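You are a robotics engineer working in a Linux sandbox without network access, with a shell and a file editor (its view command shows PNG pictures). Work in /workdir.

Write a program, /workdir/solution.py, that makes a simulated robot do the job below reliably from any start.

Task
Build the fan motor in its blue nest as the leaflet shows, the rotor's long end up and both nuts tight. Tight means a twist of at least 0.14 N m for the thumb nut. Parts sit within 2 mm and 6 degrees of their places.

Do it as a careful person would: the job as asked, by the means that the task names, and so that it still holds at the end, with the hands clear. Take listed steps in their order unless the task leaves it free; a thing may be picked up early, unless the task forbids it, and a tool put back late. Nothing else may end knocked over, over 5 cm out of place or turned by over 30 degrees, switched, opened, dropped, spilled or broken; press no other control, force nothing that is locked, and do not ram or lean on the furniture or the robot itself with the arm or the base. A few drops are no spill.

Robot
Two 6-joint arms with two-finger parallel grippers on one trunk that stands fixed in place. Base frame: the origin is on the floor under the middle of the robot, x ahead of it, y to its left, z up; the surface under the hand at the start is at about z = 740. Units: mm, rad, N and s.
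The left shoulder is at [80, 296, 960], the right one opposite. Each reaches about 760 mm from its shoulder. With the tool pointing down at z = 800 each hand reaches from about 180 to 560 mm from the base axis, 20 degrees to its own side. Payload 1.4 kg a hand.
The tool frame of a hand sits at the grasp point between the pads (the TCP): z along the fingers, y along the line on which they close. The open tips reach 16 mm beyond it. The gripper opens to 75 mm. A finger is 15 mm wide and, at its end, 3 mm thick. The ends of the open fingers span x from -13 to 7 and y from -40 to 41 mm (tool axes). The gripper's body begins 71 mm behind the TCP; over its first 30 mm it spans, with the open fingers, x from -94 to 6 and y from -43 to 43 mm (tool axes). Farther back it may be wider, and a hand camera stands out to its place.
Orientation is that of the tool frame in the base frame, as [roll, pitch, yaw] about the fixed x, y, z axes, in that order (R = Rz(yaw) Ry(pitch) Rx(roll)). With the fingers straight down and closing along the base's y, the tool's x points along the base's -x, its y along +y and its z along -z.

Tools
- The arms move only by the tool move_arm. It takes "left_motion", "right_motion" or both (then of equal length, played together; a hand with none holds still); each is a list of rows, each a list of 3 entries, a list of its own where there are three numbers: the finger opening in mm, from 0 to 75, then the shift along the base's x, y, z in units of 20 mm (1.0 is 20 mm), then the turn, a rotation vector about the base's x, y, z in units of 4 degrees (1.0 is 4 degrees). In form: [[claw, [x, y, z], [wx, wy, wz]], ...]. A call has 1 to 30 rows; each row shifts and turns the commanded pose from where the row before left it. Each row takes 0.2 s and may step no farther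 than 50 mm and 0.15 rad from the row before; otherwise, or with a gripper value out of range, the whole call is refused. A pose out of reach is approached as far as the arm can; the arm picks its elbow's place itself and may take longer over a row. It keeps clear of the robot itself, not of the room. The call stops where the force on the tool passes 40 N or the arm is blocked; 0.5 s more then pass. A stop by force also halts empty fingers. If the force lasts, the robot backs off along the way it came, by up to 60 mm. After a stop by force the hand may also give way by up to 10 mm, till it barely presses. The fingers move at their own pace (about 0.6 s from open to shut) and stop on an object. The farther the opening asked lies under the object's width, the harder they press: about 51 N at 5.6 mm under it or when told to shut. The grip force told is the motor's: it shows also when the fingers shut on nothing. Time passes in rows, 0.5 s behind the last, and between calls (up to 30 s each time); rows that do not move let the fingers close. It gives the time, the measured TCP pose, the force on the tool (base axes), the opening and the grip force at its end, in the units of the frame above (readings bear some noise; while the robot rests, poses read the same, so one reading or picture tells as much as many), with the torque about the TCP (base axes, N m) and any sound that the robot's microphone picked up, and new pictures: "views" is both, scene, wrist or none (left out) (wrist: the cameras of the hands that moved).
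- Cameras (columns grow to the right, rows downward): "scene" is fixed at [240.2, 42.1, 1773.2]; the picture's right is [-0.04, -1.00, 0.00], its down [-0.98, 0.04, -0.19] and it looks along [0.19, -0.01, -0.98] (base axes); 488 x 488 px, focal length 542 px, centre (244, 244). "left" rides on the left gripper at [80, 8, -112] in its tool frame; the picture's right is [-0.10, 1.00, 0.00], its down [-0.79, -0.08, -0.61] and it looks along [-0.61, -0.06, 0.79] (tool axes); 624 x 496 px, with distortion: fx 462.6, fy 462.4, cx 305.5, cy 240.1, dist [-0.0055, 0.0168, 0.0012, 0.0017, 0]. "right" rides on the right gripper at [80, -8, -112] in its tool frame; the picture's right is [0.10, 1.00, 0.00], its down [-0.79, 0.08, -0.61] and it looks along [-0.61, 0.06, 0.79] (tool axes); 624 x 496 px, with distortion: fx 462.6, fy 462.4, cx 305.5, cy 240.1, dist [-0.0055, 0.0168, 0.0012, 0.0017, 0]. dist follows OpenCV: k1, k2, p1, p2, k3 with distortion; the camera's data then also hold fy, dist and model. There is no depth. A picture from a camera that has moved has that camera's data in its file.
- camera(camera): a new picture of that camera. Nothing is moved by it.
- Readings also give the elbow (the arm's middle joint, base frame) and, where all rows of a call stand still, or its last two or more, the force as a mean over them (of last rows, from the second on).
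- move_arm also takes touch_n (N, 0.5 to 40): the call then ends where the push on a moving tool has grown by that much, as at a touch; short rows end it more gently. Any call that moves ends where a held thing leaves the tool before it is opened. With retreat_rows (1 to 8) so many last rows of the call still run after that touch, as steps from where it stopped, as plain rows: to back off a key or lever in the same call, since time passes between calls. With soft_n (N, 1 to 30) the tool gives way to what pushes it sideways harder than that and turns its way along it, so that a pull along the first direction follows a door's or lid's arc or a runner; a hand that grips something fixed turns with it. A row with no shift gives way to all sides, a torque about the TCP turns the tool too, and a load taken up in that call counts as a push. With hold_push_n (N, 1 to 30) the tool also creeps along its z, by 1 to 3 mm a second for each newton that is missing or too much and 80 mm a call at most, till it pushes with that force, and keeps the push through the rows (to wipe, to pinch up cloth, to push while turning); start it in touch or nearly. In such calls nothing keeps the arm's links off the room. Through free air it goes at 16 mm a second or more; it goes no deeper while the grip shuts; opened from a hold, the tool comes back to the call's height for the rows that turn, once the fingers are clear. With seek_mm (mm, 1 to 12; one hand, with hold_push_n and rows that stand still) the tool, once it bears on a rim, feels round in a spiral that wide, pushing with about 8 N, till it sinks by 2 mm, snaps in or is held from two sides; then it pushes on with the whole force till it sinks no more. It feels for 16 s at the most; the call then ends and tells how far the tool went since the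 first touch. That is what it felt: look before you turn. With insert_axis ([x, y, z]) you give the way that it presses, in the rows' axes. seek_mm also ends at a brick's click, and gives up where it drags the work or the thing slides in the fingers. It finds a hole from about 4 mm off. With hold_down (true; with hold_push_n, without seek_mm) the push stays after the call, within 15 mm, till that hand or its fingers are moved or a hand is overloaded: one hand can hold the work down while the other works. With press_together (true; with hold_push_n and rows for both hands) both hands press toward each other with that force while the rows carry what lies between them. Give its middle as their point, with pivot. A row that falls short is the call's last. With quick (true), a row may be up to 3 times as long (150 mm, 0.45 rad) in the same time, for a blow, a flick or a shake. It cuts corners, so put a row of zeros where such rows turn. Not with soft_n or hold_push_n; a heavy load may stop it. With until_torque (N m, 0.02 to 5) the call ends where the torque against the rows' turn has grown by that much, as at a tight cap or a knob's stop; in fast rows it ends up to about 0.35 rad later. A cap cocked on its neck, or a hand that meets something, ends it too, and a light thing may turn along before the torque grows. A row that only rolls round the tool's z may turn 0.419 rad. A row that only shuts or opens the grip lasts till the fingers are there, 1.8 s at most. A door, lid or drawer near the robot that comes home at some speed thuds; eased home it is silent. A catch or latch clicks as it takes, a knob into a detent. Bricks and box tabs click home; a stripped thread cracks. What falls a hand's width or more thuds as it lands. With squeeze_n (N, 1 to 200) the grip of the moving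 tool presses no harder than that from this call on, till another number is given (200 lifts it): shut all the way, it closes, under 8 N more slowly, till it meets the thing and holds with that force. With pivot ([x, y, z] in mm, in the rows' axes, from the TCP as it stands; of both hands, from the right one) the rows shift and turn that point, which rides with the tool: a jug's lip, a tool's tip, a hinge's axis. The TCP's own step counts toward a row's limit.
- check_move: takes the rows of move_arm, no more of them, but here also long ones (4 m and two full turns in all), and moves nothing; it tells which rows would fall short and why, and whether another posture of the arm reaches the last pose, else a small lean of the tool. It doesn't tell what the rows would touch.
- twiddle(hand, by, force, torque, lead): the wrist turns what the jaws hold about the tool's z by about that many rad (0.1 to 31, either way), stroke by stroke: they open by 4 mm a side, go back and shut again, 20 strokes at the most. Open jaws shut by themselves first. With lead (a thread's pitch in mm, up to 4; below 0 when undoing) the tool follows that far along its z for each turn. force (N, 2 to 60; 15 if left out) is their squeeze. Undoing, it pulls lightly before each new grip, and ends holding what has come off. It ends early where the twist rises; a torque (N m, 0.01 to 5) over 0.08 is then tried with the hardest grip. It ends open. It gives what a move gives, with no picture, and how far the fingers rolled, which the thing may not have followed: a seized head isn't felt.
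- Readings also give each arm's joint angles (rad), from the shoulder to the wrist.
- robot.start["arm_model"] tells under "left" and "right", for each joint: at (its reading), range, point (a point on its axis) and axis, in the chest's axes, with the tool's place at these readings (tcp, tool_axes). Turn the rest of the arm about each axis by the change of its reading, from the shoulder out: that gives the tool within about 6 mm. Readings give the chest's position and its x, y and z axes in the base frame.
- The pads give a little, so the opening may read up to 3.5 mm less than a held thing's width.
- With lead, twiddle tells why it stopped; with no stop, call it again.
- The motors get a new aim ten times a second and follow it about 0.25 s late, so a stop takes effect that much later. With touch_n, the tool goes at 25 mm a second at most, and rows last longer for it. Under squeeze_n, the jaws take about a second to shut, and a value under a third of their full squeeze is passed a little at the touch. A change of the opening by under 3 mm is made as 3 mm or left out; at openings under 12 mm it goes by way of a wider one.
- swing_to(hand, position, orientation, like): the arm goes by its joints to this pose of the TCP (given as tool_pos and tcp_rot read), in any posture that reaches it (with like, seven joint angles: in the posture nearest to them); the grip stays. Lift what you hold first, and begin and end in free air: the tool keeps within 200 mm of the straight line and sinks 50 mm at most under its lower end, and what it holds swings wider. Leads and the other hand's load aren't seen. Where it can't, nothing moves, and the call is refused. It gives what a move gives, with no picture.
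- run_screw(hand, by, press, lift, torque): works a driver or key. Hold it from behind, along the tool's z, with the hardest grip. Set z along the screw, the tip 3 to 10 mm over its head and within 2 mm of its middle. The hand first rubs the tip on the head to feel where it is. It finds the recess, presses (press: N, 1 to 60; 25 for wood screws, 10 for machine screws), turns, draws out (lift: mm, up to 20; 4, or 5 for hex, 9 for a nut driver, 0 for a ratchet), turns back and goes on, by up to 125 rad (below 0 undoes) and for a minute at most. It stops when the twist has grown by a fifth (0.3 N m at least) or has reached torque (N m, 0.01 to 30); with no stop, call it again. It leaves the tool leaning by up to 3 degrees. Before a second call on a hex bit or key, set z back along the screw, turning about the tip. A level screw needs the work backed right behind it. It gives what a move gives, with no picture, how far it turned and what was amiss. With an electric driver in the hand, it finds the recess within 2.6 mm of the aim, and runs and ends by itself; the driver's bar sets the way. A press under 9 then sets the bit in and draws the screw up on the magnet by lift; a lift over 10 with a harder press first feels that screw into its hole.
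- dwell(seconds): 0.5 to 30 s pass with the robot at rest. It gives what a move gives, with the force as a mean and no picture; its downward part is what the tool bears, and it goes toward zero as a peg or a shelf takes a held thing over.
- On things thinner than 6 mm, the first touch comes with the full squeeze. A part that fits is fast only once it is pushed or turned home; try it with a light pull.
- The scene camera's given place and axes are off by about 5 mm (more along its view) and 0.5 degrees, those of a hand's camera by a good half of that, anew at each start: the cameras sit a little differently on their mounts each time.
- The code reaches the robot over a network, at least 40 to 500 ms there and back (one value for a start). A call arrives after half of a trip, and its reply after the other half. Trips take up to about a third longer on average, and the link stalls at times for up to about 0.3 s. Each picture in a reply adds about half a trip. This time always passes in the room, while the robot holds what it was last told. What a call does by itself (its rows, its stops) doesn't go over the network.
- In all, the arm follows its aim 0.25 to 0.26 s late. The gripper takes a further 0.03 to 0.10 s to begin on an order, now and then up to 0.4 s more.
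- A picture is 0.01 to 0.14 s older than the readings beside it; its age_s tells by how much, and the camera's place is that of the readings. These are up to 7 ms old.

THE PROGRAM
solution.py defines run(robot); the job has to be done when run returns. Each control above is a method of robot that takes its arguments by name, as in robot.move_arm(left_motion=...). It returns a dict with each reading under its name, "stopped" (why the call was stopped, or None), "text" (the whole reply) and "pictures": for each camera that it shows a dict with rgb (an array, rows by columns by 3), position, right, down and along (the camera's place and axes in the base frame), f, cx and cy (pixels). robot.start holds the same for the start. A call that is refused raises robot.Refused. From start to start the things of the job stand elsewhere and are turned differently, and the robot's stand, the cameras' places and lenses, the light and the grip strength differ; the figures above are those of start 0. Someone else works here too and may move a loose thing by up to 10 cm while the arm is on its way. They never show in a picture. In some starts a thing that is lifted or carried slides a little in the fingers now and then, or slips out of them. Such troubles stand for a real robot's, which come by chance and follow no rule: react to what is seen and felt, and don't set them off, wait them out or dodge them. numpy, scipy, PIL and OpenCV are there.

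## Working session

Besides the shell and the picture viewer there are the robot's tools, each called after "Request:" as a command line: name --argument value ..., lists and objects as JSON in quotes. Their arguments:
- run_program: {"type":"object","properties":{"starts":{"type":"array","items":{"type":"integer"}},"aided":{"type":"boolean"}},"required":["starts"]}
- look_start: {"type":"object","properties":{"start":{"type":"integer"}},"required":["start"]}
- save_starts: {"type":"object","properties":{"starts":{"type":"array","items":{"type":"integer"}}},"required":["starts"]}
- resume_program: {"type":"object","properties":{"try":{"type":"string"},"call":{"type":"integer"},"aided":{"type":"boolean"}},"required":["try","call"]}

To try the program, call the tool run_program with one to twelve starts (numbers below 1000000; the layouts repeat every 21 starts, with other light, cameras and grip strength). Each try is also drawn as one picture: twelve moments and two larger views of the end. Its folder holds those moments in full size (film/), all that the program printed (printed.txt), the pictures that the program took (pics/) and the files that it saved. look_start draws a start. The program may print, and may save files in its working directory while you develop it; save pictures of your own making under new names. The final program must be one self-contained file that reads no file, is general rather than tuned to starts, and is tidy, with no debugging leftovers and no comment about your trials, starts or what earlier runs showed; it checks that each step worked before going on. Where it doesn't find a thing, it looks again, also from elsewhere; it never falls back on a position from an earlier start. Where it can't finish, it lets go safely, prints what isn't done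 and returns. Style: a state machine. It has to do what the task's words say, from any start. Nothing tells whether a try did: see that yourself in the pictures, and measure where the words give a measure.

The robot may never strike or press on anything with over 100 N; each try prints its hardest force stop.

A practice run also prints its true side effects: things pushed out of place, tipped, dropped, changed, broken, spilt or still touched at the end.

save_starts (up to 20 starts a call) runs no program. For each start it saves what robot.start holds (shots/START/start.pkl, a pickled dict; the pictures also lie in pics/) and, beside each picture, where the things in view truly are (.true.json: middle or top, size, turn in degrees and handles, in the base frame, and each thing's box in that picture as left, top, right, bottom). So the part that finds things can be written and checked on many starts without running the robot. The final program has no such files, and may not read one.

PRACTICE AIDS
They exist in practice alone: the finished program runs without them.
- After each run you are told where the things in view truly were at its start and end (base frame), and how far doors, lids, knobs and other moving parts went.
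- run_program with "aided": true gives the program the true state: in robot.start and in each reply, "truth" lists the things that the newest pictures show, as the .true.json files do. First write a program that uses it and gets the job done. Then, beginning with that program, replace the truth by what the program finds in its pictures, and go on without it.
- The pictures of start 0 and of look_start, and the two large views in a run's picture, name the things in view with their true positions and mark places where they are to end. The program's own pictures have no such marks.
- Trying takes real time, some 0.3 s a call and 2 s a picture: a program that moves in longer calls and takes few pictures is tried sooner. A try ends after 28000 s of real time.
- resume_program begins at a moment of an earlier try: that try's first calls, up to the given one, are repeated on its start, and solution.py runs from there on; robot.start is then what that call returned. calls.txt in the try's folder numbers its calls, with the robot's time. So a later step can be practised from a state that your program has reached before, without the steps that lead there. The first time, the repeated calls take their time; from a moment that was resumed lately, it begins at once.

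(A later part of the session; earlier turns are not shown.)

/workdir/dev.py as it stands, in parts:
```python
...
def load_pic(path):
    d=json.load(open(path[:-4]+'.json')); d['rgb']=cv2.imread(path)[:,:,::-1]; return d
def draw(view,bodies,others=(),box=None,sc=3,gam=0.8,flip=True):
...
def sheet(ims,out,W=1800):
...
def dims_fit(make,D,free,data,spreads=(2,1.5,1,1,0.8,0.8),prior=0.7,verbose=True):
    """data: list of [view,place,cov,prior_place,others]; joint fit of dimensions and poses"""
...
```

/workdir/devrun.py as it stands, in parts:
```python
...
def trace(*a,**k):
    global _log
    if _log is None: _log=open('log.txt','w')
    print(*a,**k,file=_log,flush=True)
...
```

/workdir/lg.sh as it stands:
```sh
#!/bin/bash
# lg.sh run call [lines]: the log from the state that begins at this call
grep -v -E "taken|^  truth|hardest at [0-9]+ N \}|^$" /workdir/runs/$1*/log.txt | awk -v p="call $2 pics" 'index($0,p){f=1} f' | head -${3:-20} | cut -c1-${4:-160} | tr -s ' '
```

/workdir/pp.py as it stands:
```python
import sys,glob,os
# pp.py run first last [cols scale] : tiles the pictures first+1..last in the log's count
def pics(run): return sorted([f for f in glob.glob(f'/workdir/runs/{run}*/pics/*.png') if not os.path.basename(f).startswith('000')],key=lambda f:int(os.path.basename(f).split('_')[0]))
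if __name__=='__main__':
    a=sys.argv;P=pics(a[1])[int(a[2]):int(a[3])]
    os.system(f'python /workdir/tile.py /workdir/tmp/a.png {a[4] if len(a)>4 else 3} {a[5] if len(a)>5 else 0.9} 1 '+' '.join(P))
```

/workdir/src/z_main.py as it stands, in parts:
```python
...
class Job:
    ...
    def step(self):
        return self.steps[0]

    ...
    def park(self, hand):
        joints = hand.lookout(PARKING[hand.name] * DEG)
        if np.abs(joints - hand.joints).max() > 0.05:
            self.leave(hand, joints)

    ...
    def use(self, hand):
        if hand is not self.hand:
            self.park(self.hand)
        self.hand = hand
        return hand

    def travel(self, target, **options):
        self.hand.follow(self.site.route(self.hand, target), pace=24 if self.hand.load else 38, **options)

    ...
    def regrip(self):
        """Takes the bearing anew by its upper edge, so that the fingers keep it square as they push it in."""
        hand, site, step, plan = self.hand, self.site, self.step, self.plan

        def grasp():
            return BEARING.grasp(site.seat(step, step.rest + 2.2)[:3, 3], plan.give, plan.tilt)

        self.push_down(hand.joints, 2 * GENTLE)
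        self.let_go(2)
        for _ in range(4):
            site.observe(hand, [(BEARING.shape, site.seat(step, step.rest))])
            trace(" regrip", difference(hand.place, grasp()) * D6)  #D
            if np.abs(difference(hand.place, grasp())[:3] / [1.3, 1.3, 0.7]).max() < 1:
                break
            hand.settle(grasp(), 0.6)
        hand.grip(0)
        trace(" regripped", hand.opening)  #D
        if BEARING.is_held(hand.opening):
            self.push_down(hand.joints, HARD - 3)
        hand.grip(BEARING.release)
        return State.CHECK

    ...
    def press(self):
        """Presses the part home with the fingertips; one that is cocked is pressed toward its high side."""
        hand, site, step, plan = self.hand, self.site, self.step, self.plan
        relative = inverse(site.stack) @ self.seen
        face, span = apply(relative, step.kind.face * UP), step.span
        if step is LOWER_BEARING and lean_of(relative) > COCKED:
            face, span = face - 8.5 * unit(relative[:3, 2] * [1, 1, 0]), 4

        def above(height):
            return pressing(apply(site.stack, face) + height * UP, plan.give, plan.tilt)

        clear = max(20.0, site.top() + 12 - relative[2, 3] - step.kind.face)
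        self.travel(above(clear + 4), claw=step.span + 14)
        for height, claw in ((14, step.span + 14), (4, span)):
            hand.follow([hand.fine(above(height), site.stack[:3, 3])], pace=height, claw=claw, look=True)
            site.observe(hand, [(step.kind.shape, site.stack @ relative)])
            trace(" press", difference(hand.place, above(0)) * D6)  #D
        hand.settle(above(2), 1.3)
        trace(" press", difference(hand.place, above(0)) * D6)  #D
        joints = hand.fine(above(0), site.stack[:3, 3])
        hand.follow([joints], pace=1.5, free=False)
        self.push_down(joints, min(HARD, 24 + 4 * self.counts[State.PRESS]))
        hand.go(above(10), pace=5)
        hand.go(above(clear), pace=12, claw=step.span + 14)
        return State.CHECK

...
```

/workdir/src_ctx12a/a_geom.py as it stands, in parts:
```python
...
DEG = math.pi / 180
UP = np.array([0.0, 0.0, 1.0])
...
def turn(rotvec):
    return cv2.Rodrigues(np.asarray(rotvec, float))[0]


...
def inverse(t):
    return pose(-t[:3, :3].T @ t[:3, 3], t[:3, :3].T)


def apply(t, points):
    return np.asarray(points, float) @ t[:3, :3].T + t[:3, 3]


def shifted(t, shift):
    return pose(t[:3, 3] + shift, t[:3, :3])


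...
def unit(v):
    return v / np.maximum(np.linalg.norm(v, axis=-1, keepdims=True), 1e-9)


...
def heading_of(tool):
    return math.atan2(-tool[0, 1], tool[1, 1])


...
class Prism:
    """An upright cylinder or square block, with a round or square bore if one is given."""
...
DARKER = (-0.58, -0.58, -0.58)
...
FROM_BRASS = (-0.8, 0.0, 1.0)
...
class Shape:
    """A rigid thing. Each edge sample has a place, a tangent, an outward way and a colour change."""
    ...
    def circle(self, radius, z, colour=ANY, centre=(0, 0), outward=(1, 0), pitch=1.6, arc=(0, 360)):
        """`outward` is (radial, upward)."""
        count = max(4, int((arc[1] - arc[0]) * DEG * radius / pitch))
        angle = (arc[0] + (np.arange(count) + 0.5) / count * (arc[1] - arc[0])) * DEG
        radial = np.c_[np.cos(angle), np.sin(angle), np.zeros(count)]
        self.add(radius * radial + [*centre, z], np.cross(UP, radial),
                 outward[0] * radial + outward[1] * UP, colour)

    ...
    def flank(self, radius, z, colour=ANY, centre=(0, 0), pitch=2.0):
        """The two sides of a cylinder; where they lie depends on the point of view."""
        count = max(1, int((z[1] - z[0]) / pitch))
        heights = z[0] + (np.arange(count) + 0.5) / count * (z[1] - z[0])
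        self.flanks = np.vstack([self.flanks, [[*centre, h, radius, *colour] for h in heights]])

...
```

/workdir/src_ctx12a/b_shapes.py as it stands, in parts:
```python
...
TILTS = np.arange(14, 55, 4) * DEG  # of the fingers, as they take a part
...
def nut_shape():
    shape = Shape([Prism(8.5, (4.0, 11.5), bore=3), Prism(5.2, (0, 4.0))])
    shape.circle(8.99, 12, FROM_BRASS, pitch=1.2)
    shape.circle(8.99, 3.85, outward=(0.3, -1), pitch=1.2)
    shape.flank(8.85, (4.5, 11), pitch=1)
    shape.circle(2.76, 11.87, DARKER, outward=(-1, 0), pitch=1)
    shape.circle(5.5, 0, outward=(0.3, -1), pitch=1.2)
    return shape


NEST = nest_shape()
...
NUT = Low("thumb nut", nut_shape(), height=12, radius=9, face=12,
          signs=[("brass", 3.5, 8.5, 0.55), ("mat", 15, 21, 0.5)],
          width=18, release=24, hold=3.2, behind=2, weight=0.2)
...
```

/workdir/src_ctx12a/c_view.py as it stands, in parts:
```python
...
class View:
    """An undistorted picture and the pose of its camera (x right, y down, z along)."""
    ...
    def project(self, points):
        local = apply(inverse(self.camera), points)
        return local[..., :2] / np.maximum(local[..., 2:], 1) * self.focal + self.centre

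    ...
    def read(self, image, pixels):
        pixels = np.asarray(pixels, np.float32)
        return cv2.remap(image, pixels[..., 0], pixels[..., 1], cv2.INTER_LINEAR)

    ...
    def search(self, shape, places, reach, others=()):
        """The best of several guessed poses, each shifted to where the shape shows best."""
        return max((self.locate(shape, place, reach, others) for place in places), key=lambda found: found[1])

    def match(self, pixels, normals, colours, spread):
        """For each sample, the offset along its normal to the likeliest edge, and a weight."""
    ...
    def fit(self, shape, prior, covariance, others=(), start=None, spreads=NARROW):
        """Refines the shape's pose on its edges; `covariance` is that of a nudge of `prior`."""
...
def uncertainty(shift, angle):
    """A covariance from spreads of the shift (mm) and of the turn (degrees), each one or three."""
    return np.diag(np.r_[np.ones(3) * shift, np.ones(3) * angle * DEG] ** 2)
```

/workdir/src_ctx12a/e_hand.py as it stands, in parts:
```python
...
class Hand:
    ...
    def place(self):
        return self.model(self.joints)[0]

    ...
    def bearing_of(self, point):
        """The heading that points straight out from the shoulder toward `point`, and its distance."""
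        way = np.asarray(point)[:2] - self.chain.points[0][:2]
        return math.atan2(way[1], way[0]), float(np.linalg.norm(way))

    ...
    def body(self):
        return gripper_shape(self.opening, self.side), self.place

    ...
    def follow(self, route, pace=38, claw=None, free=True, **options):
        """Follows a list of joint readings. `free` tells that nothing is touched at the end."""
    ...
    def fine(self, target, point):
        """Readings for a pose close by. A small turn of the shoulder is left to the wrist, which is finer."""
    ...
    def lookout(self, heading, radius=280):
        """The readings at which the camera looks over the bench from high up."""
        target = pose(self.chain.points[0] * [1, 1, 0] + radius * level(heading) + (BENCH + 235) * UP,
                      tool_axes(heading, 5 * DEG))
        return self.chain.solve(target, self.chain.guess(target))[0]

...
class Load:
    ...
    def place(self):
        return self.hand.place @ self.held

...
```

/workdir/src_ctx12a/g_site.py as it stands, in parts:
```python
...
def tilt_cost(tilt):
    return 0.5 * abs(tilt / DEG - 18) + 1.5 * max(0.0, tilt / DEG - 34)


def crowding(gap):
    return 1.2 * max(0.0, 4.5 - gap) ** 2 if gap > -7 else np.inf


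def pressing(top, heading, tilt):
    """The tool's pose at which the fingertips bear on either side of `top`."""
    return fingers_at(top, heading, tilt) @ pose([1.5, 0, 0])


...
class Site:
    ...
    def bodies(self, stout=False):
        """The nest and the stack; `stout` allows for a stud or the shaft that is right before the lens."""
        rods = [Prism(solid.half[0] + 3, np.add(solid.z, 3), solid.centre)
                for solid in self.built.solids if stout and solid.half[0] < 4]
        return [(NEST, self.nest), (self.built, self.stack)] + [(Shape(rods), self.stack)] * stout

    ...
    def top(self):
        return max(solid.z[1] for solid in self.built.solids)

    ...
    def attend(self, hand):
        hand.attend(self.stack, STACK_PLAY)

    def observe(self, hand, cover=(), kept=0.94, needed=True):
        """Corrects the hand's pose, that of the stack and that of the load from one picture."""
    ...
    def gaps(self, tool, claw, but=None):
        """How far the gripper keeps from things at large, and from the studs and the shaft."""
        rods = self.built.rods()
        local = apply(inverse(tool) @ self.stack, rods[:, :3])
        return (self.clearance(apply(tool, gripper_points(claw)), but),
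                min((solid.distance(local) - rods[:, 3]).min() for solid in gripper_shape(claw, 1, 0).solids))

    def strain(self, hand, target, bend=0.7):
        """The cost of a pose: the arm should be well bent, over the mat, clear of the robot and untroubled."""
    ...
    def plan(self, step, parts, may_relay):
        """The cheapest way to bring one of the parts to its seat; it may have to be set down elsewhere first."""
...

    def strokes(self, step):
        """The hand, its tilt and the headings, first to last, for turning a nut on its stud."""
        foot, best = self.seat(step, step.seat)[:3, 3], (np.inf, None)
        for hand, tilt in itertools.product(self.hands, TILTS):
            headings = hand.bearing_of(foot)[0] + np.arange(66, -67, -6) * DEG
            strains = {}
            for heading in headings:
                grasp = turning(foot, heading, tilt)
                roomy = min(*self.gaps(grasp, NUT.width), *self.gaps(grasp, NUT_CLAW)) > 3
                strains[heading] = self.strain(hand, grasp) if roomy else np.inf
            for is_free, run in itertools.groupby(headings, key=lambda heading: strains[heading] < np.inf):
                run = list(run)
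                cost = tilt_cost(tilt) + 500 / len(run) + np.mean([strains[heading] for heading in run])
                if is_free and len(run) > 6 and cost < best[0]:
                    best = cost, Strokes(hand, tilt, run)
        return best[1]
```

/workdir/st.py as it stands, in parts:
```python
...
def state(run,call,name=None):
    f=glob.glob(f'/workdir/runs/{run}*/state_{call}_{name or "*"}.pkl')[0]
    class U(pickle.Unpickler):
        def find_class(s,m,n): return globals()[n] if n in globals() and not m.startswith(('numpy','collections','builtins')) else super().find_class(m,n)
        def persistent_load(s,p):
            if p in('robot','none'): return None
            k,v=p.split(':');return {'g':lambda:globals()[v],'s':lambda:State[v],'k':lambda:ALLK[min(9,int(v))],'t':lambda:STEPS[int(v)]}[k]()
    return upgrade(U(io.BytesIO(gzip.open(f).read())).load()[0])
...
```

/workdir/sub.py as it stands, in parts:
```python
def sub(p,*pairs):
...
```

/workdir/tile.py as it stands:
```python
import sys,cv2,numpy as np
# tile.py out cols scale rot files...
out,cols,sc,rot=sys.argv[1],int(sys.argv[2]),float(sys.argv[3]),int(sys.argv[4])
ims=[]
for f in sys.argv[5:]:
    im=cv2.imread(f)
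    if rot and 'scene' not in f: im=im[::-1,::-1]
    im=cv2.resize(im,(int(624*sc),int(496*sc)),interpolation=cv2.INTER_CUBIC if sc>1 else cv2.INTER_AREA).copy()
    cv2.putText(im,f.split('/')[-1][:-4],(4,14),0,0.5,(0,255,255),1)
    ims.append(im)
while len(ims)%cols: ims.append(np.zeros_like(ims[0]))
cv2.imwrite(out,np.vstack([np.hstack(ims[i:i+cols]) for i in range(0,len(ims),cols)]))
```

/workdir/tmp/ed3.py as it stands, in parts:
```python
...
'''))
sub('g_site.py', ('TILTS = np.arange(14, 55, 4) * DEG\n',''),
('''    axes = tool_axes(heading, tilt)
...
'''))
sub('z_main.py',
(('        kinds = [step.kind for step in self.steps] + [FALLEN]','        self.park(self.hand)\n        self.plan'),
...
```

```bash
cd /workdir && python pp.py 084_start176 51 57 3 0.9; python - <<'E'
from st import *
for c in (86,103,120,131):
    job=state('084_start176',c,'PRESS');site=job.site;plan=job.plan
    rel=inverse(site.stack)@job.seen;face=apply(rel,7*UP)-8.5*unit(rel[:3,2]*[1,1,0]);top=apply(site.stack,face)
    print(face,plan.give/DEG,plan.tilt/DEG,site.gaps(pressing(top,plan.give,plan.tilt),4),job.hand.bearing_of(top)[0]/DEG)
for h in job.hands:
  for t in TILTS:
    print(h.name,round(t/DEG),[(round(site.gaps(pressing(top,a*DEG,t),4)[1]) if site.strain(h,pressing(top,a*DEG,t))<np.inf else None) for a in range(-90,91,15)])
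E
```

```text
[-7.17  1.78 22.18] -37.49999999999999 29.999999999999996 (np.float64(-0.6229553089160675), np.float64(-4.702665992924995)) -29.875810234629444
[-7.76  0.78 22.63] -37.49999999999999 29.999999999999996 (np.float64(-1.3850812074427814), np.float64(-5.706289025451124)) -30.00563868806531
[-7.7   0.41 22.63] -37.49999999999999 29.999999999999996 (np.float64(-1.3733247996550406), np.float64(-5.966944680248344)) -30.038238866645376
[-7.22 -0.38 21.89] -37.49999999999999 29.999999999999996 (np.float64(-1.4786405550978872), np.float64(-6.250495711168957)) -30.069379551810176
left 14 [None, None, None, None, None, None, None, None, None, None, None, None, None]
left 18 [None, None, None, None, None, None, None, None, None, None, None, None, None]
left 22 [None, None, None, 1, -1, -4, None, None, None, None, None, None, None]
left 26 [None, -4, 0, -2, -5, -5, 1, None, None, None, None, None, None]
left 30 [None, -7, 0, -3, -9, -5, 1, 4, None, None, None, None, None]
left 34 [-7, -7, 0, -3, -10, -5, 1, 5, None, None, None, None, None]
left 38 [-7, -7, -1, -3, -10, -4, 2, 6, 9, None, None, None, None]
left 42 [-6, -7, -1, -4, -10, -4, 2, 6, 9, None, None, None, None]
left 46 [-6, -8, -1, -4, -10, -3, 2, 7, 10, None, None, None, None]
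left 50 [-5, -8, -1, -4, -9, -3, 3, 8, 11, None, None, None, None]
left 54 [-5, -8, -1, -4, -7, -2, 4, 9, 12, None, None, None, None]
right 14 [None, None, None, None, None, None, None, None, None, None, None, None, None]
right 18 [None, None, None, None, None, None, None, None, None, None, None, None, None]
right 22 [None, None, None, None, None, None, None, None, None, None, None, None, None]
right 26 [None, None, None, None, None, None, None, None, None, None, None, None, None]
right 30 [None, None, None, None, None, None, None, None, None, None, None, None, None]
right 34 [None, None, None, None, None, None, None, None, None, None, None, None, None]
right 38 [None, None, None, None, None, None, None, None, None, None, None, None, None]
right 42 [None, None, None, None, None, None, None, None, None, None, None, None, None]
right 46 [None, None, None, None, None, None, None, None, None, None, None, None, None]
right 50 [None, None, None, None, None, None, None, None, None, None, None, None, None]
right 54 [None, None, None, None, None, None, None, None, None, None, None, None, None]
```

View /workdir/tmp/a.png

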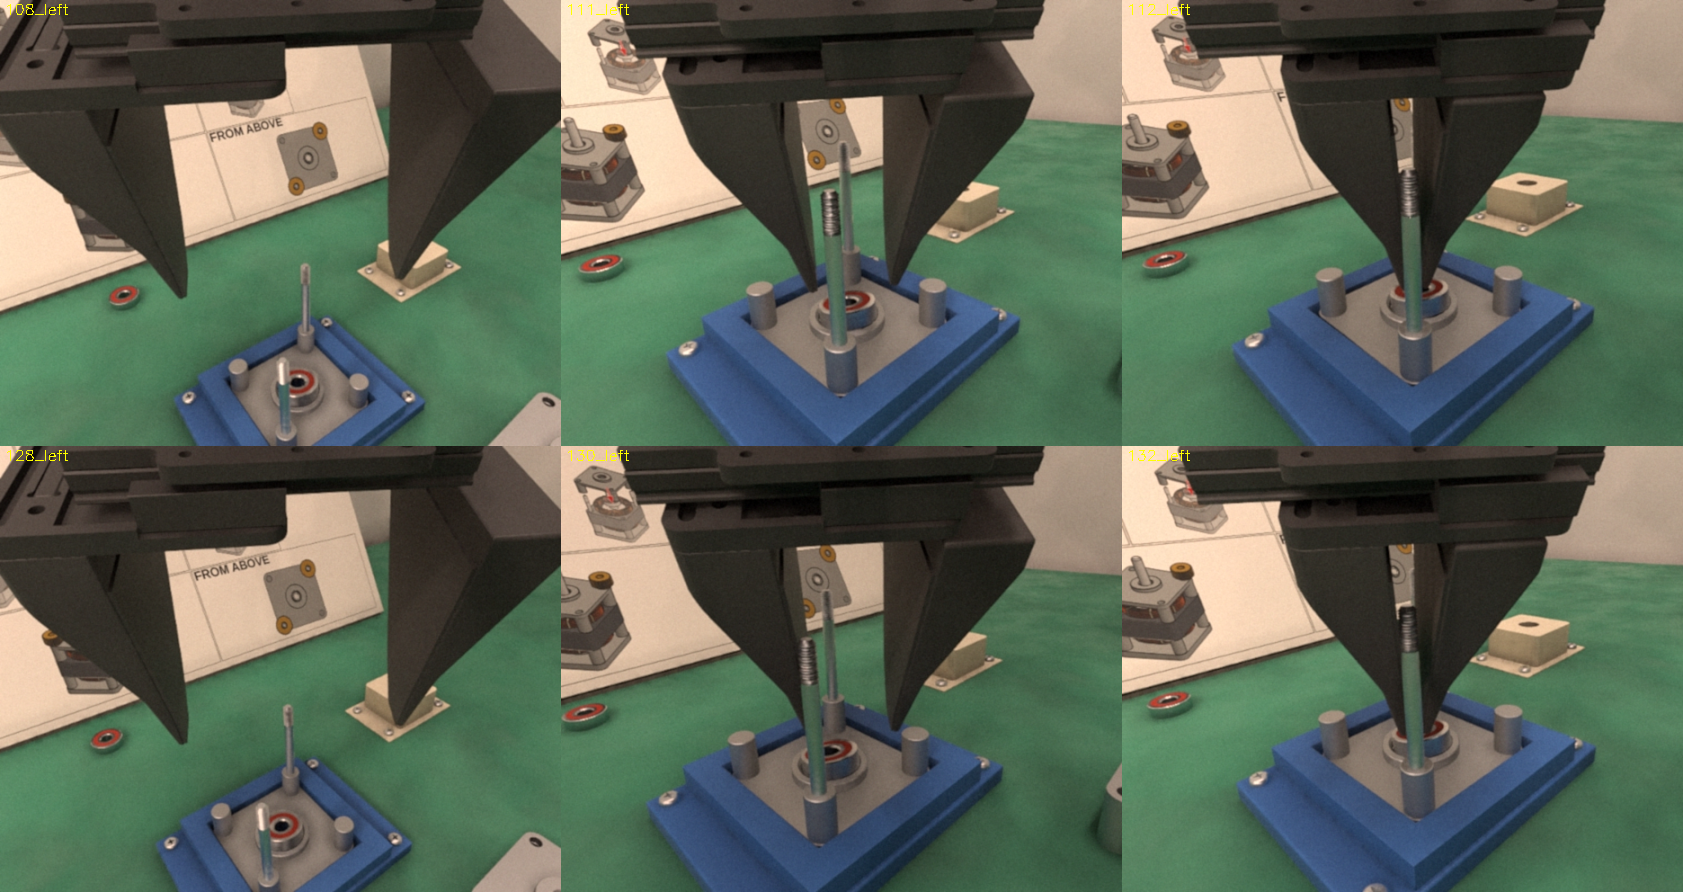

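```bash
cd /workdir && python - <<'E'
from sub import sub
sub('g_site.py',("    def strokes(self, step):\n",'''    def way_to_press(self, top, spans):
        """The hand, the heading and the tilt at which fingertips that are so far apart pass the studs best."""
        def cost(way):
            hand, heading, tilt = way
            tool = pressing(top, heading, tilt)
            return (tilt_cost(tilt) + sum(crowding(self.gaps(tool, span)[1] - 2) for span in spans)
                    + self.strain(hand, tool) + self.strain(hand, shifted(tool, self.top() * UP), 0.62))

        return min(((hand, hand.bearing_of(top)[0] + swing * DEG, tilt)
                    for hand in self.hands for swing in range(-60, 61, 10) for tilt in TILTS), key=cost)

    def strokes(self, step):
'''))
sub('z_main.py',('''        hand, site, step, plan = self.hand, self.site, self.step, self.plan
        relative = inverse(site.stack) @ self.seen
''','''        site, step, plan = self.site, self.step, self.plan
        relative = inverse(site.stack) @ self.seen
'''),
('''unit(relative[:3, 2] * [1, 1, 0]), 4
''','''unit(relative[:3, 2] * [1, 1, 0]), 4
            self.park(self.hand)
            plan.hand, plan.give, plan.tilt = site.way_to_press(apply(site.stack, face), (span, step.span + 14))
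            trace(" way", plan.hand.name, plan.give / DEG, plan.tilt / DEG)  #D
            site.attend(plan.hand)
        hand = self.use(plan.hand)
'''),
('''        self.travel(above(clear + 4), claw=step.span + 14)
        for height, claw in ((14, step.span + 14), (4, span)):
            hand.follow([hand.fine(above(height), site.stack[:3, 3])], pace=height, claw=claw, look=True)
''','''        self.travel(above(clear + 4), claw=step.span + 14, look=True)
        site.observe(hand, [(step.kind.shape, site.stack @ relative)], needed=False)
        for height, claw in ((14, step.span + 14), (4, span)):
            hand.follow([hand.fine(above(height), site.stack[:3, 3])], pace=height, claw=claw, look=True)
'''))
E
cat x11.py; python build.py dev 084_start176 86 PRESS x11.py
```

```text
# stop once the present step is done
def _next(self):
    print('step done:',self.step.name);return State.END
Job.next_step=_next
TROUBLES=5
```

Request:
resume_program --try "084_start176" --call 86 --aided true

```text
start 176: the program ran to its end; ended at 188 s after 18 calls; force stops 0; side effects: none; picture: runs/085_start176/film.png
truly, at the start (base frame, mm): ball bearing middle [688.0, 43.0, 743.0], turned -108.0 degrees; ball bearing middle [368.0, 77.0, 743.0], turned 169.0 degrees; wound stator middle [531.0, 164.0, 758.0], turned 123.0 degrees; rotor middle [414.0, 21.0, 786.0], turned 66.0 degrees; front motor bracket middle [426.0, -86.0, 752.0], turned -178.0 degrees; thumb nut middle [465.0, 79.0, 746.0], turned 5.0 degrees; thumb nut middle [368.0, -227.0, 746.0], turned -146.0 degrees; rear motor bracket middle [535.0, -10.0, 783.0], turned -90.0 degrees
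truly, at the end (base frame, mm): ball bearing middle [688.0, 43.0, 743.0], turned -108.0 degrees; ball bearing middle [535.0, -10.0, 758.0], turned 160.0 degrees; wound stator middle [531.0, 164.0, 758.0], turned 123.0 degrees; rotor middle [414.0, 21.0, 786.0], turned 66.0 degrees; front motor bracket middle [426.0, -86.0, 752.0], turned -178.0 degrees; thumb nut middle [465.0, 79.0, 746.0], turned 5.0 degrees; thumb nut middle [368.0, -227.0, 746.0], turned -146.0 degrees; rear motor bracket middle [535.0, -10.0, 783.0], turned -90.0 degrees; motor leaflet middle [819.0, -77.0, 873.0], turned -91.0 degrees
step done: lower bearing
```

```bash
cd /workdir && cut -c1-150 runs/085*/log.txt | head -40; ./lg.sh 084_start178 263 22 130
```

```text
== PRESS lower bearing call 86 pics 0 t 0 real 0
 way right 75.9474836834461 38.0
[0.80/114][0.96/135][0.80/227][0.89/179] press [-1.6  -1.19 12.87 -0.11  0.34  0.07]
[0.87/238][0.86/211] press [-0.77 -0.78  5.5   0.09  0.04  0.06]
 press [ 1.64  1.01  4.82  0.55 -0.3   0.03]
  pushed 28 [0.4, 1.4, 24.9]

== CHECK lower bearing call 103 pics 3 t 185.4 real 30
[0.98/179][0.95/226] on stack 0.93 153 [ 0.16  0.01 14.65 -1.55 -2.49 -0.  ]

== NEXT_STEP lower bearing call 104 pics 4 t 187.9 real 32
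  truth [('ball bear', 688.0, 43.0, 0.0, 0), ('ball bear', 535.0, -10.0, 14.0, 3), ('wound sta', 531.0, 164.0, 0.0, 0), ('rotor', 414.0, 21.0, 0.0, 0)
== RECOVER second nut call 263 pics 170 t 478.0 real 704
== INSERT second nut call 265 pics 170 t 480.3 real 709
[h0.86][0.94/81][0.82/646] hover (0.6790034939114379, 120.94738442890286)
[h0.87][0.98/154][0.81/609] -> [92.95] [ 0.1 -0.2 -0. ] [-0.5 -0.5 94.6] 
[h0.88][0.98/202][0.83/527] -> [81.3] [0.3 0.2 0.1] [-0.6 0.1 81.7] 
[h0.82][0.98/237][0.84/468] -> [79.3 74.8] [ 0.3 -0. 0.1] [-2.7 0.3 76. ] 
== RELEASE second nut call 269 pics 174 t 487.5 real 720
== CHECK second nut call 272 pics 174 t 491.3 real 725
[0.96/219][0.85/528] on stack 0.97 104 [-0.05 -0.09 74.77 0.22 -2.08 -0. ]
== RUN_DOWN second nut call 273 pics 175 t 493.2 real 727
== NEXT_STEP second nut call 273 pics 175 t 493.2 real 727
== FINISH call 273 pics 175 t 493.2 real 727
```

```bash
cd /workdir && cat > t21.py <<'E'
import glob,re,sys,numpy as np
G={'first nut':78.3,'second nut':78.3,'upper bearing':102.5}
R={'nut':[],'bearing':[]}
for f in sorted(sum((glob.glob(f'runs/{a}*/log.txt') for a in sys.argv[1:]),[])):
    give=tilt=None
    for seg in open(f).read().split('\n== '):
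        m=re.search(r'plan (\w)\w+ \S+ \[.*?\] \[\s*(\S+)\s+(\S+)\s+(\S+)\s*\]',seg)
        if m: hand,tilt,give=m[1],float(m[2]),np.radians(float(m[4]))
        m=re.match(r'INSERT (.*) call',seg)
        if not m or m[1] not in G or give is None: continue
        g=G[m[1]];rows=[(np.array(r[0].split(),float),r[1]) for r in re.findall(r'-> \[.*?\] \[.*?\] \[(.*?)\] (\S*)',seg)]
        on=[p[2]-g for p,push in rows if push=='-2.0' and p[2]>g-1];ins=[p for p,_ in rows if p[2]<g-1.6]
        if not ins: continue
        a=ins[0][:2]@[np.cos(give),np.sin(give)];b=ins[0][:2]@[-np.sin(give),np.cos(give)]
        R[m[1].split()[1]].append((f[5:8]+f[14:17],m[1][0],hand,tilt,len(re.findall(r'-> \[\s*\S+\s+\S+\s*\] \[',seg)),round(a,1),round(b,1),round(float(np.median(on)),1) if on else None))
for k,v in R.items():
    A=np.array([x[5:7] for x in v]);print(k,len(v),'mean',A.mean(0).round(2),'sd',A.std(0).round(2),'pecks',np.bincount([x[4] for x in v]))
    B=np.array([(x[5],x[7]) for x in v if x[7] is not None]);print(' corr',np.corrcoef(B.T)[0,1].round(2),np.polyfit(B[:,1],B[:,0],1).round(2),B.mean(0).round(2),B.std(0).round(2))
    for x in v:
        if x[4]>=3: print('  ',*x)
E
python t21.py 084 074 070 071 072 073 069 068 067
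```

```text
nut 90 mean [-1.55 -0.02] sd [0.73 0.32] pecks [ 1 56 18  5  3  6  0  1]
 corr -0.33 [-0.65 -1.53] [-1.76  0.36] [0.62 0.31]
   070123 f l 30.0 4 -2.6 0.2 0.6
   070126 f l 26.0 5 -1.4 0.5 0.4
   070126 s l 34.0 3 -2.4 0.3 0.9
   070131 s r 42.0 3 -2.7 -0.5 0.0
   070132 s l 34.0 5 -1.2 -0.0 0.4
   071135 f l 22.0 5 -1.8 0.4 0.3
   071137 f r 34.0 3 -0.9 0.3 0.6
   071140 s r 34.0 7 -2.9 -0.1 1.2
   071143 s r 34.0 3 -2.3 -0.1 0.8
   073134 f r 30.0 5 -2.3 -0.3 0.6
   074153 f r 34.0 4 -1.7 -0.2 -0.1
   074153 s l 34.0 4 -2.5 -0.3 0.6
   074158 s r 38.0 5 -2.2 -0.5 0.4
   084172 f r 30.0 5 -1.9 0.1 0.2
   084175 f r 30.0 3 -1.5 -0.5 0.1
bearing 47 mean [ 0.24 -0.  ] sd [1.32 0.26] pecks [ 0 47]
 corr -0.35 [-2.25 -0.47] [ 0.47 -0.42] [1.54 0.24]
```

```bash
cd /workdir && python - <<'E'
from st import *
job=state('084_start176',86,'PRESS');site=job.site;plan=job.plan
rel=inverse(site.stack)@job.seen;face=apply(rel,7*UP)-8.5*unit(rel[:3,2]*[1,1,0]);top=apply(site.stack,face)
job.hand.joints=job.hand.lookout(30*DEG)
for h in job.hands:
  for t in TILTS[:8]:
    print(h.name,round(t/DEG),*['%d:%d,%d/%d,%d'%(a,*site.gaps(pressing(top,a*DEG,t),4),*site.gaps(pressing(top+10*UP,a*DEG,t),26)) for a in range(-90,91,15) if site.strain(h,pressing(top,a*DEG,t))<np.inf])
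E
grep -n -A22 "def rear_shape" src/b_shapes.py
```

```text
left 14
left 18
left 22 -45:0,0/9,8 -30:0,-1/4,2 -15:-1,-4/0,-1
left 26 -75:-1,-5/3,2 -60:0,0/9,8 -45:-1,-1/9,8 -30:-1,-5/2,2 -15:-1,-6/-1,-3 0:1,-1/-1,-6
left 30 -90:-1,-6/-1,-3 -75:-1,-7/2,2 -60:0,-1/9,8 -45:-1,-1/9,8 -30:-1,-7/2,2 -15:-1,-6/-1,-3 0:1,-1/-1,-7 15:4,2/-1,-4
left 34 -90:-1,-6/-1,-3 -75:-1,-7/2,2 -60:-1,-1/9,8 -45:-1,-1/9,8 -30:-1,-8/2,1 -15:-2,-6/-1,-4 0:1,0/-1,-7 15:3,3/-1,-4
left 38 -90:-1,-6/0,-3 -75:-1,-7/2,1 -60:-1,-1/9,8 -45:-1,-2/8,7 -30:-1,-7/1,1 -15:-5,-6/-5,-4 0:1,0/-1,-7 15:3,3/-1,-4 30:3,6/0,0
left 42 -90:-1,-5/-1,-4 -75:-1,-7/2,1 -60:-1,-1/8,8 -45:-1,-2/8,7 -30:-1,-8/1,1 -15:-4,-5/-4,-4 0:1,0/-1,-7 15:3,4/-1,-3 30:3,7/1,0
right 14
right 18
right 22 -15:-1,-4/0,-1 0:1,-1/-1,-4 15:4,2/-1,-5 30:4,4/-1,-2 45:4,5/-1,-1 60:4,4/0,-2 75:2,1/-2,-5
right 26 -15:-1,-6/-1,-3 0:1,-1/-1,-6 15:4,2/-1,-5 30:4,4/0,-2 45:4,5/0,-1 60:4,5/0,-1 75:2,3/0,-4 90:0,0/0,-2
right 30 -30:-1,-7/2,2 -15:-1,-6/-1,-3 0:1,-1/-1,-7 15:4,2/-1,-4 30:4,5/-1,-2 45:4,6/0,0 60:4,5/0,-1 75:3,4/-2,-3 90:0,0/-1,-2
right 34 -30:-1,-8/2,1 -15:-2,-6/-1,-4 0:1,0/-1,-7 15:3,3/-1,-4 30:3,6/0,-1 45:3,7/1,0 60:3,6/0,0 75:3,5/0,0 90:3,3/0,-2
right 38 -30:-1,-7/1,1 -15:-5,-6/-5,-4 0:1,0/-1,-7 15:3,3/-1,-4 30:3,6/0,0 45:3,7/1,0 60:3,8/0,0 75:3,6/3,2 90:3,6/0,-2
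right 42 -30:-1,-8/1,1 -15:-4,-5/-4,-4 0:1,0/-1,-7 15:3,4/-1,-3 30:3,7/1,0 45:3,8/1,1 60:3,9/1,1 75:3,7/5,5 90:3,6/0,-1
101:def rear_shape():
102-    """The rear bracket; its origin is that of the nest in which it lies."""
103-    shape = Shape([Prism(29.0, (8, 14.0), square=True, bore=5.0), Prism(14.4, (14.0, 17.4), bore=11.7)])
104-    shape.circle(14.4, 17.4)
105-    shape.circle(11.7, 17.4, outward=(-1, 0))
106-    shape.circle(5.0, 14.1, DARKER, outward=(-1, 0))
107-    for centre in CORNERS:
108-        shape.solids.append(Prism(5.03, (14.0, 29.95), centre))
109-        shape.circle(5.03, 29.95, centre=centre)
110-        shape.flank(5.03, (18, 28), centre=centre)
111-    for centre in STUDS:
112-        shape.solids.append(Prism(2.5, (29.95, STUD_TOP - 0.8), centre))
113-        shape.flank(2.5, (68.3, 76.2), centre=centre, pitch=1)
114-        shape.circle(2.5, 66.6, centre=centre, outward=(0.3, -1), pitch=0.8)
115-        shape.circle(1.65, STUD_TOP, centre=centre, outward=(1, 1), pitch=0.8)
116-    return shape
117-
118-
119-def bearing_shape():
120-    shape = Shape([Prism(10.6, (0, 6.4), bore=4.6)])
121-    shape.circle(11.1, 6.56, pitch=1.3)
122-    shape.circle(10.95, 0, outward=(0.3, -1), pitch=2.5)
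123-    shape.flank(10.95, (1, 6))
```

```bash
cd /workdir && cat > t22.py <<'E'
from st import *
import re
from pp import pics
import multiprocessing as mp
def one(a):
    run,call,n=a;job=state(run,call,'RELEASE');h=job.hand;site=job.site
    v=View(load_pic(pics(run)[n-1]));v.camera=h.place@h.mount;L=h.load.place;hd=heading_of(h.place);R=turn(UP*hd)
    ray=unit(L[:3,3]+8*UP-v.eye)
    fn=v.fit(NUT.shape,L,uncertainty(4,2),[h.body(),*site.bodies()])
    fs=v.fit(site.built,site.stack,uncertainty(4,1),[h.body(),(NUT.shape,L),(NEST,site.nest)])
    rel=lambda N,S:(N[:3,3]-apply(S,[*job.step.centre,75]))@R
    return np.r_[rel(L,site.stack)[::2],rel(fn.place,site.stack)[::2],rel(L,fs.place)[::2],rel(fn.place,fs.place)[::2],(ray@R)[::2],(L[:3,2]@R)[0]/DEG,(fn.place[:3,2]@R)[0]/DEG,h.load.held[[0,2],3]],draw(v,[(NUT.shape,L),(site.built,site.stack)],[h.body()],box=(*(v.project(L[:3,3]).astype(int)-[70,70]),*(v.project(L[:3,3]).astype(int)+[70,70])),sc=4)
A=[]
for f in sorted(glob.glob('runs/084*/log.txt')):
    A+=[(f.split('/')[1],int(c),int(n)) for c,n in re.findall(r"== RELEASE \w+ nut call (\d+) pics (\d+)",open(f).read())]
with mp.Pool(2) as p: R=p.map(one,A)
X=np.array([r[0] for r in R]);print(X.round(1));print(X.mean(0),X.std(0),sep='\n');sheet([r[1] for r in R[12:18]],'tmp/a.png')
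E
python t22.py
```

```text
[[-2.2  0.7 -2.7  1.  -2.2  0.7 -2.7  1.   0.9 -0.5 -0.2 -0.3  6.9 20.3]
 [-0.7 -0.1 -0.4 -0.2 -0.5 -0.3 -0.2 -0.4  0.8 -0.6 -0.2 -0.8  5.8 19.9]
 [-1.9  0.8 -2.5  1.  -1.9  0.8 -2.5  1.   0.9 -0.5 -0.2  0.3  7.4 19.8]
 [-1.4  0.4 -1.5  0.5 -1.  -0.1 -1.1  0.1  0.8 -0.6  0.2 -0.5  6.6 19.5]
 [-1.5  0.1 -2.5  0.5 -1.6  0.1 -2.6  0.5  0.9 -0.4  0.2  0.6  7.  19. ]
 [-2.1  0.4 -3.3  0.9 -2.   0.3 -3.3  0.9  0.9 -0.4  0.2  0.5  6.8 18.9]
 [-1.5  0.6 -2.5  1.  -1.7  0.6 -2.7  1.1  0.9 -0.5 -0.4  0.2  7.2 19.2]
 [-0.5  0.1  0.2 -0.3 -0.3 -0.1  0.3 -0.4  0.8 -0.6 -0.3 -0.9  7.2 19.8]
 [-1.4  0.6 -1.3  0.6 -1.3  0.5 -1.2  0.5  0.9 -0.5  0.1  0.   8.5 18.9]
 [-0.5 -0.1 -2.2  0.8 -0.2 -0.4 -1.9  0.4  0.9 -0.5 -0.4  0.6  5.9 19.1]
 [-1.5  0.9 -1.4  0.9 -1.4  0.8 -1.3  0.7  0.8 -0.6 -0.3 -0.6  5.2 20. ]
 [-0.3 -0.3 -0.4 -0.2 -0.1 -0.7 -0.2 -0.6  0.8 -0.6 -0.6 -0.8  5.9 19.1]
 [-1.8  0.6 -1.7  0.6 -2.   0.6 -1.9  0.6  0.8 -0.6 -0.1 -0.8  7.  19.6]
 [-2.8  1.  -1.8  0.4 -2.7  0.9 -1.7  0.3  0.9 -0.5  0.   0.2  6.1 18.9]
 [-2.1  0.4 -2.1  0.4 -1.9  0.4 -1.9  0.3  0.9 -0.4 -0.6 -0.3  5.6 18.9]
 [-2.1  0.4 -2.6  0.6 -2.1  0.5 -2.6  0.7  0.9 -0.3 -0.2 -0.9  8.4 17.8]
 [-2.   0.3 -2.6  0.4 -2.   0.3 -2.6  0.4  0.9 -0.3  0.1  1.   8.6 20.1]
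 [-1.3  0.5 -1.9  0.7 -1.1  0.2 -1.6  0.5  0.9 -0.4  0.1  0.5  6.7 19.6]
 [-0.6  0.1 -1.6  0.7 -0.4  0.  -1.5  0.6  0.9 -0.5 -0.3 -0.3  8.1 20.3]
 [-1.5  0.7 -1.6  0.8 -1.5  0.6 -1.5  0.6  0.8 -0.6 -0.1 -0.5  4.4 19.1]
 [-1.   0.3 -1.9  0.6 -1.   0.3 -1.9  0.6  0.9 -0.4  0.4  1.2  5.8 18. ]
 [-0.9  0.6 -0.3  0.1 -0.9  0.7 -0.3  0.2  0.8 -0.7  0.2  0.2  6.2 20.3]
 [-1.5  0.3 -2.2  0.7 -1.4  0.3 -2.1  0.6  0.9 -0.5 -0.3  0.1  8.4 20.2]
 [-3.1  0.6 -3.4  0.7 -3.1  0.6 -3.4  0.7  1.  -0.3  0.1  0.1 10.5 17.8]]
[-1.51  0.42 -1.85  0.55 -1.42  0.31 -1.77  0.45  0.86 -0.49 -0.1  -0.05  6.92 19.33]
[0.7  0.32 0.9  0.37 0.77 0.4  0.96 0.43 0.06 0.11 0.27 0.58 1.31 0.74]
```

View /workdir/tmp/a.png

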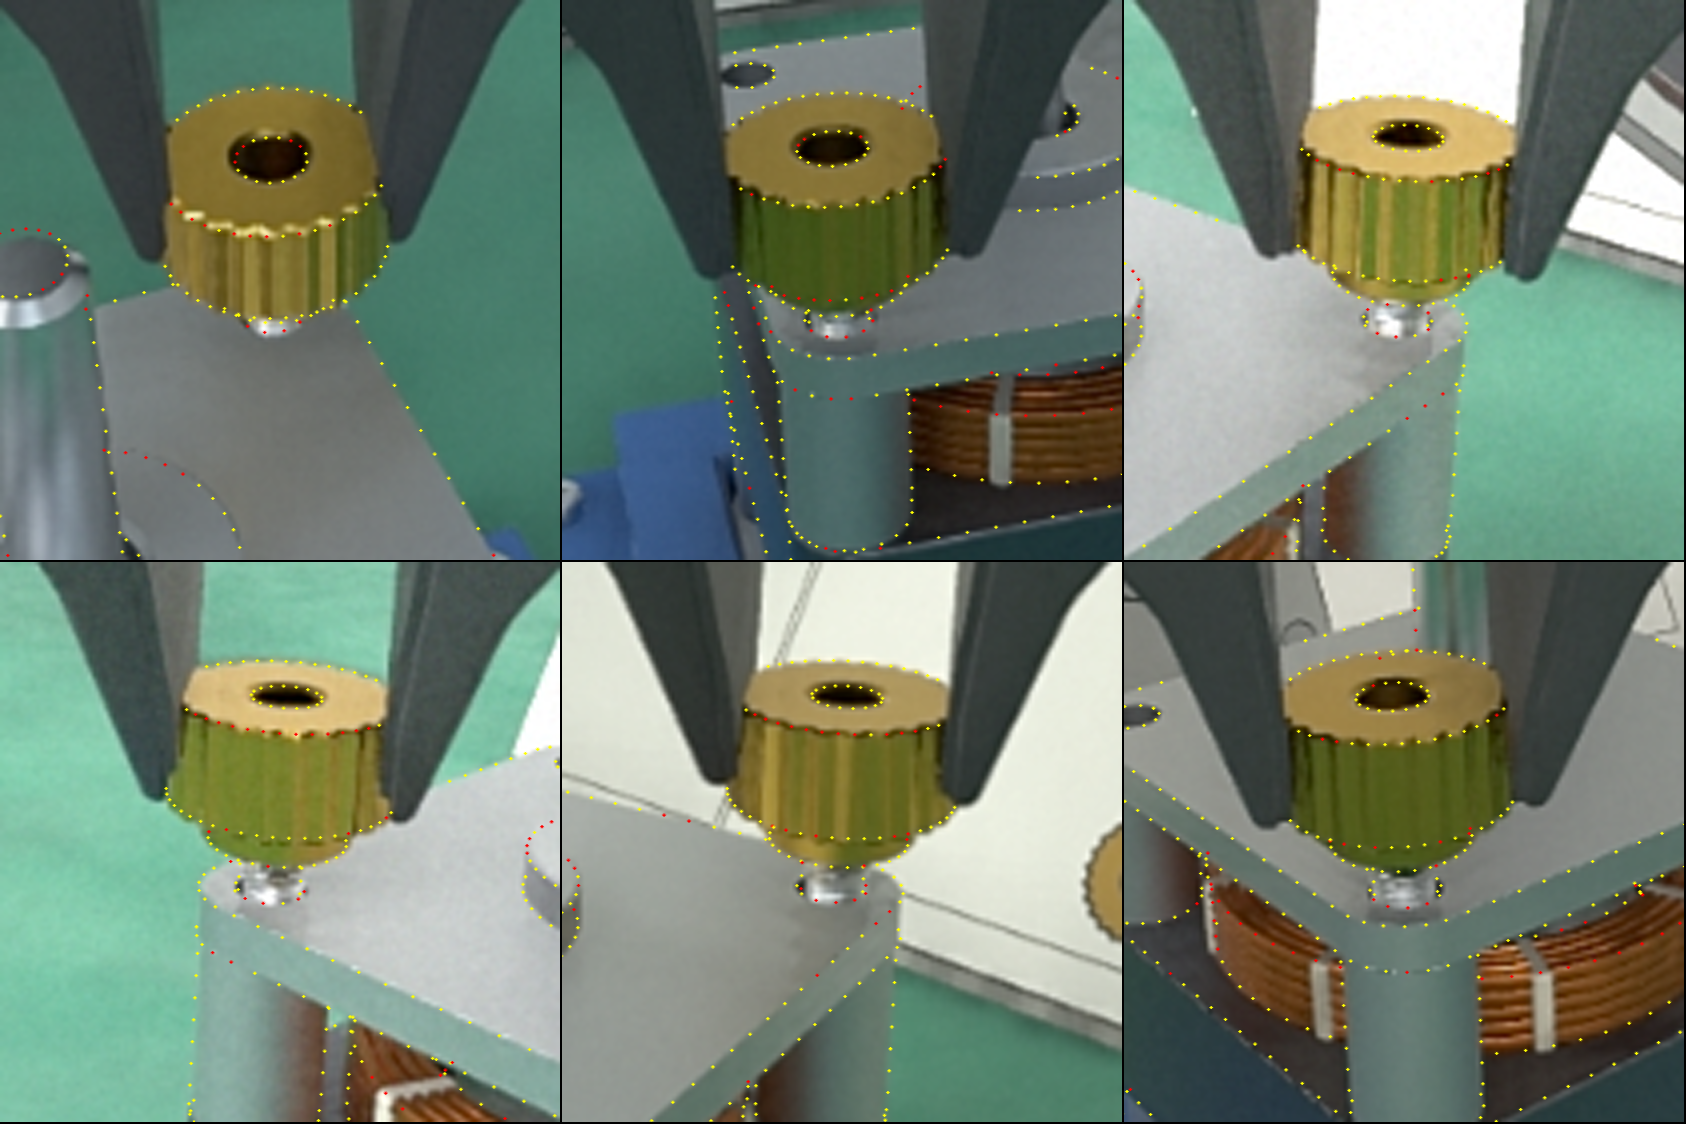

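```bash
cd /workdir && cat > t23.py <<'E'
from st import *
import re
from pp import pics
def make(D):
    shape = Shape([Prism(8.5, (4.0, 11.5), bore=3), Prism(5.2, (0, 4.0))])
    shape.circle(D['r1'], 12, FROM_BRASS, pitch=1.2*D['r1']/8.99)
    shape.circle(D['r2'], D['z2'], outward=(0.3, -1), pitch=1.2*D['r2']/8.99)
    shape.flank(D['f'], (4.5, 11), pitch=1)
    shape.circle(D['b'], D['zb'], DARKER, outward=(-1, 0), pitch=D['b']/2.76)
    shape.circle(D['r0'], 0, outward=(0.3, -1), pitch=1.2*D['r0']/5.5)
    return shape
D0=dict(r1=8.99,r2=8.99,z2=3.85,f=8.85,b=2.76,zb=11.87,r0=5.5)
data=[];H=[]
for f in sorted(glob.glob('runs/084*/log.txt')+glob.glob('runs/074*/log.txt')):
    run=f.split('/')[1]
    for c,n in re.findall(r"== RELEASE \w+ nut call (\d+) pics (\d+)",open(f).read()):
        job=state(run,int(c),'RELEASE');h=job.hand;site=job.site
        v=View(load_pic(pics(run)[int(n)-1]));v.camera=h.place@h.mount;L=h.load.place;R=turn(UP*heading_of(h.place));ray=unit(L[:3,3]+8*UP-v.eye)
        e=(L[:3,3]-apply(site.stack,[*job.step.centre,75]))@R;P=shifted(L,-ray*e[0]/(ray@R)[0]);cov=uncertainty(1,0.7);cov[:3,:3]-=0.9999*np.outer(ray,ray)
        data.append([v,P,cov,P,[h.body(),*site.bodies()]]);H.append(ray)
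def test(D):
    S=make(D);x=np.array([(d[0].fit(S,d[3],uncertainty(4,2),d[4]).place[:3,3]-d[3][:3,3])@r for d,r in zip(data,H)]);print(len(x),x.mean().round(2),x.std().round(2))
test(D0);D=dims_fit(make,D0,list(D0),data);test(D)
E
python t23.py
```

```text
45 -1.69 0.85
r1=9.03(0.01)  r2=8.97(0.02)  z2=3.42(0.02)  f=9.26(0.08)  b=2.96(0.01)  zb=12.15(0.01)  r0=5.62(0.01)
45 0.3 0.8
```

```bash
cd /workdir && python - <<'E'
from sub import sub
sub('b_shapes.py',("shape.circle(8.99, 12, FROM_BRASS","shape.circle(9.0, 12, FROM_BRASS"),("shape.circle(8.99, 3.85,","shape.circle(9.0, 3.5,"),("shape.flank(8.85, (4.5, 11)","shape.flank(9.0, (4.5, 11)"),("shape.circle(2.76, 11.87,","shape.circle(2.95, 12.1,"),("shape.circle(5.5, 0, outward=(0.3, -1), pitch=1.2)","shape.circle(5.6, 0, outward=(0.3, -1), pitch=1.2)"))
E
cat > t24.py <<'E'
from st import *
import re
from pp import pics
for name in sys.argv[2:]:
  X=[]
  for f in sorted(sum((glob.glob(f'runs/{a}*/log.txt') for a in sys.argv[1].split(',')),[])):
    run=f.split('/')[1]
    for c,n in re.findall(r"== RELEASE [\w ]*%s call (\d+) pics (\d+)"%name,open(f).read()):
        job=state(run,int(c),'RELEASE');h=job.hand;site=job.site
        v=View(load_pic(pics(run)[int(n)-1]));v.camera=h.place@h.mount;L=h.load.place;R=turn(UP*heading_of(h.place))
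        fn=v.fit(h.load.kind.shape,L,uncertainty(4,2),[h.body(),*site.bodies()]);S=apply(site.stack,[*job.step.centre,job.step.rest])
        X.append(np.r_[(L[:3,3]-S)@R,(fn.place[:3,3]-S)@R,fn.agreement])
  X=np.array(X);print(name,len(X),np.median(X,0),X.std(0))
E
python t24.py 084,074 nut bearing stator rotor bracket
grep -h -A1 "== CHECK lower" runs/084*/log.txt runs/074*/log.txt | grep -o "on stack.*" | awk '{$1="";$2="";print}' | tr -s ' ' | tr -d '[]' | awk '{l=sqrt($6*$6+$7*$7); printf "%.0f ", l}'; echo; for f in runs/084*/log.txt runs/074*/log.txt; do grep -c "== PRESS lower" $f; done | tr '\n' ' '
```

```text
nut 45 [-1.48 -0.06  0.93 -0.21 -0.03  0.25  0.89] [0.72 0.3  0.33 0.76 0.27 0.43 0.06]
bearing 24 [ 0.93 -0.02 -0.3   0.86 -0.01 -0.42  0.94] [0.51 0.17 0.36 0.53 0.18 0.34 0.04]
stator 24 [-0.68  0.19  0.79 -0.72  0.12  0.78  0.8 ] [0.4  0.31 0.16 0.43 0.33 0.17 0.08]
rotor 24 [ 1.43 -0.14 -0.83  1.37 -0.19 -0.73  0.87] [0.73 0.28 0.56 0.71 0.36 0.73 0.05]
bracket 23 [ 0.1  -0.04  0.65  0.09 -0.04  0.66  0.86] [0.3  0.18 0.18 0.3  0.19 0.18 0.02]
1 1 8 1 4 0 3 0 10 9 10 11 10 1 0 0 1 1 0 1 1 5 8 1 0 0 5 4 2 1 0 1 1 3 1 1 0 12 12 3 0 1 0 1 1 0 2 0 1 1 8 1 1 1 
1 1 1 1 4 1 1 1 1 2 1 2 1 1 1 1 2 1 1 1 1 1 1 1 
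```

```bash
cd /workdir && cat > t25.py <<'E'
import glob,re,sys,numpy as np
S=[]
for f in sorted(sum((glob.glob(f'runs/{a}*/log.txt') for a in sys.argv[1:]),[])):
    out=f[14:17];done=0
    for seg in open(f).read().split('\n== '):
        m=re.search(r'plan (\w)\w+ \S+ \[.*?\] \[\s*(\S+)\s+(\S+)\s+(\S+)\s*\]',seg)
        if m: hand,tilt,g=m[1],float(m[2]),np.radians(float(m[4]));R=np.array([[np.cos(g),-np.sin(g)],[np.sin(g),np.cos(g)]])
        if seg.startswith('INSERT lower'):
            rows=[np.array(r.split(),float) for r in re.findall(r'-> \[.*?\] \[.*?\] \[(.*?)\]',seg)];c=[p for p,q in zip(rows,rows[1:]+[[0,0,99]]) if p[2]<18.8 and q[2]>18.8]
            out+=f' {hand} t{tilt:.0f} n{len(rows)} '+' '.join('%.1f,%.1f,%.1f'%(*(p[:2]@R),p[2]) for p in c);n=len(rows)
        if seg.startswith('CHECK lower') and not done and ' n' in out:
            v=np.array(re.search(r'on stack \S+ \S+ \[(.*?)\]',seg)[1].split(),float);hi=np.array([-v[4],v[3]])@R;out+=' => high side %.0f,%.0f z %.1f'%(*hi,v[2]);done=1;S.append((n,np.hypot(*hi)>4))
    print(out)
print(np.mean(S,0))
E
python t25.py 084 074 071 070
```

```text
121 l t18 n5 0.1,-0.1,17.0 => high side -1,-0 z 14.4
122 l t22 n5 0.7,-0.1,17.2 => high side -1,-0 z 14.2
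123 l t26 n14 0.8,-0.4,18.0 0.4,-0.1,18.0 => high side -1,0 z 14.7Traceback (most recent call last):
  File "/workdir/t25.py", line 12, in <module>
    v=np.array(re.search(r'on stack \S+ \S+ \[(.*?)\]',seg)[1].split(),float);hi=np.array([-v[4],v[3]])@R;out+=' => high side %.0f,%.0f z %.1f'%(*hi,v[2]);done=1;S.append((n,np.hypot(*hi)>4))
               ~~~~~~~~~~~~~~~~~~~~~~~~~~~~~~~~~~~~~~~~~~~~^^^
TypeError: 'NoneType' object is not subscriptable
```

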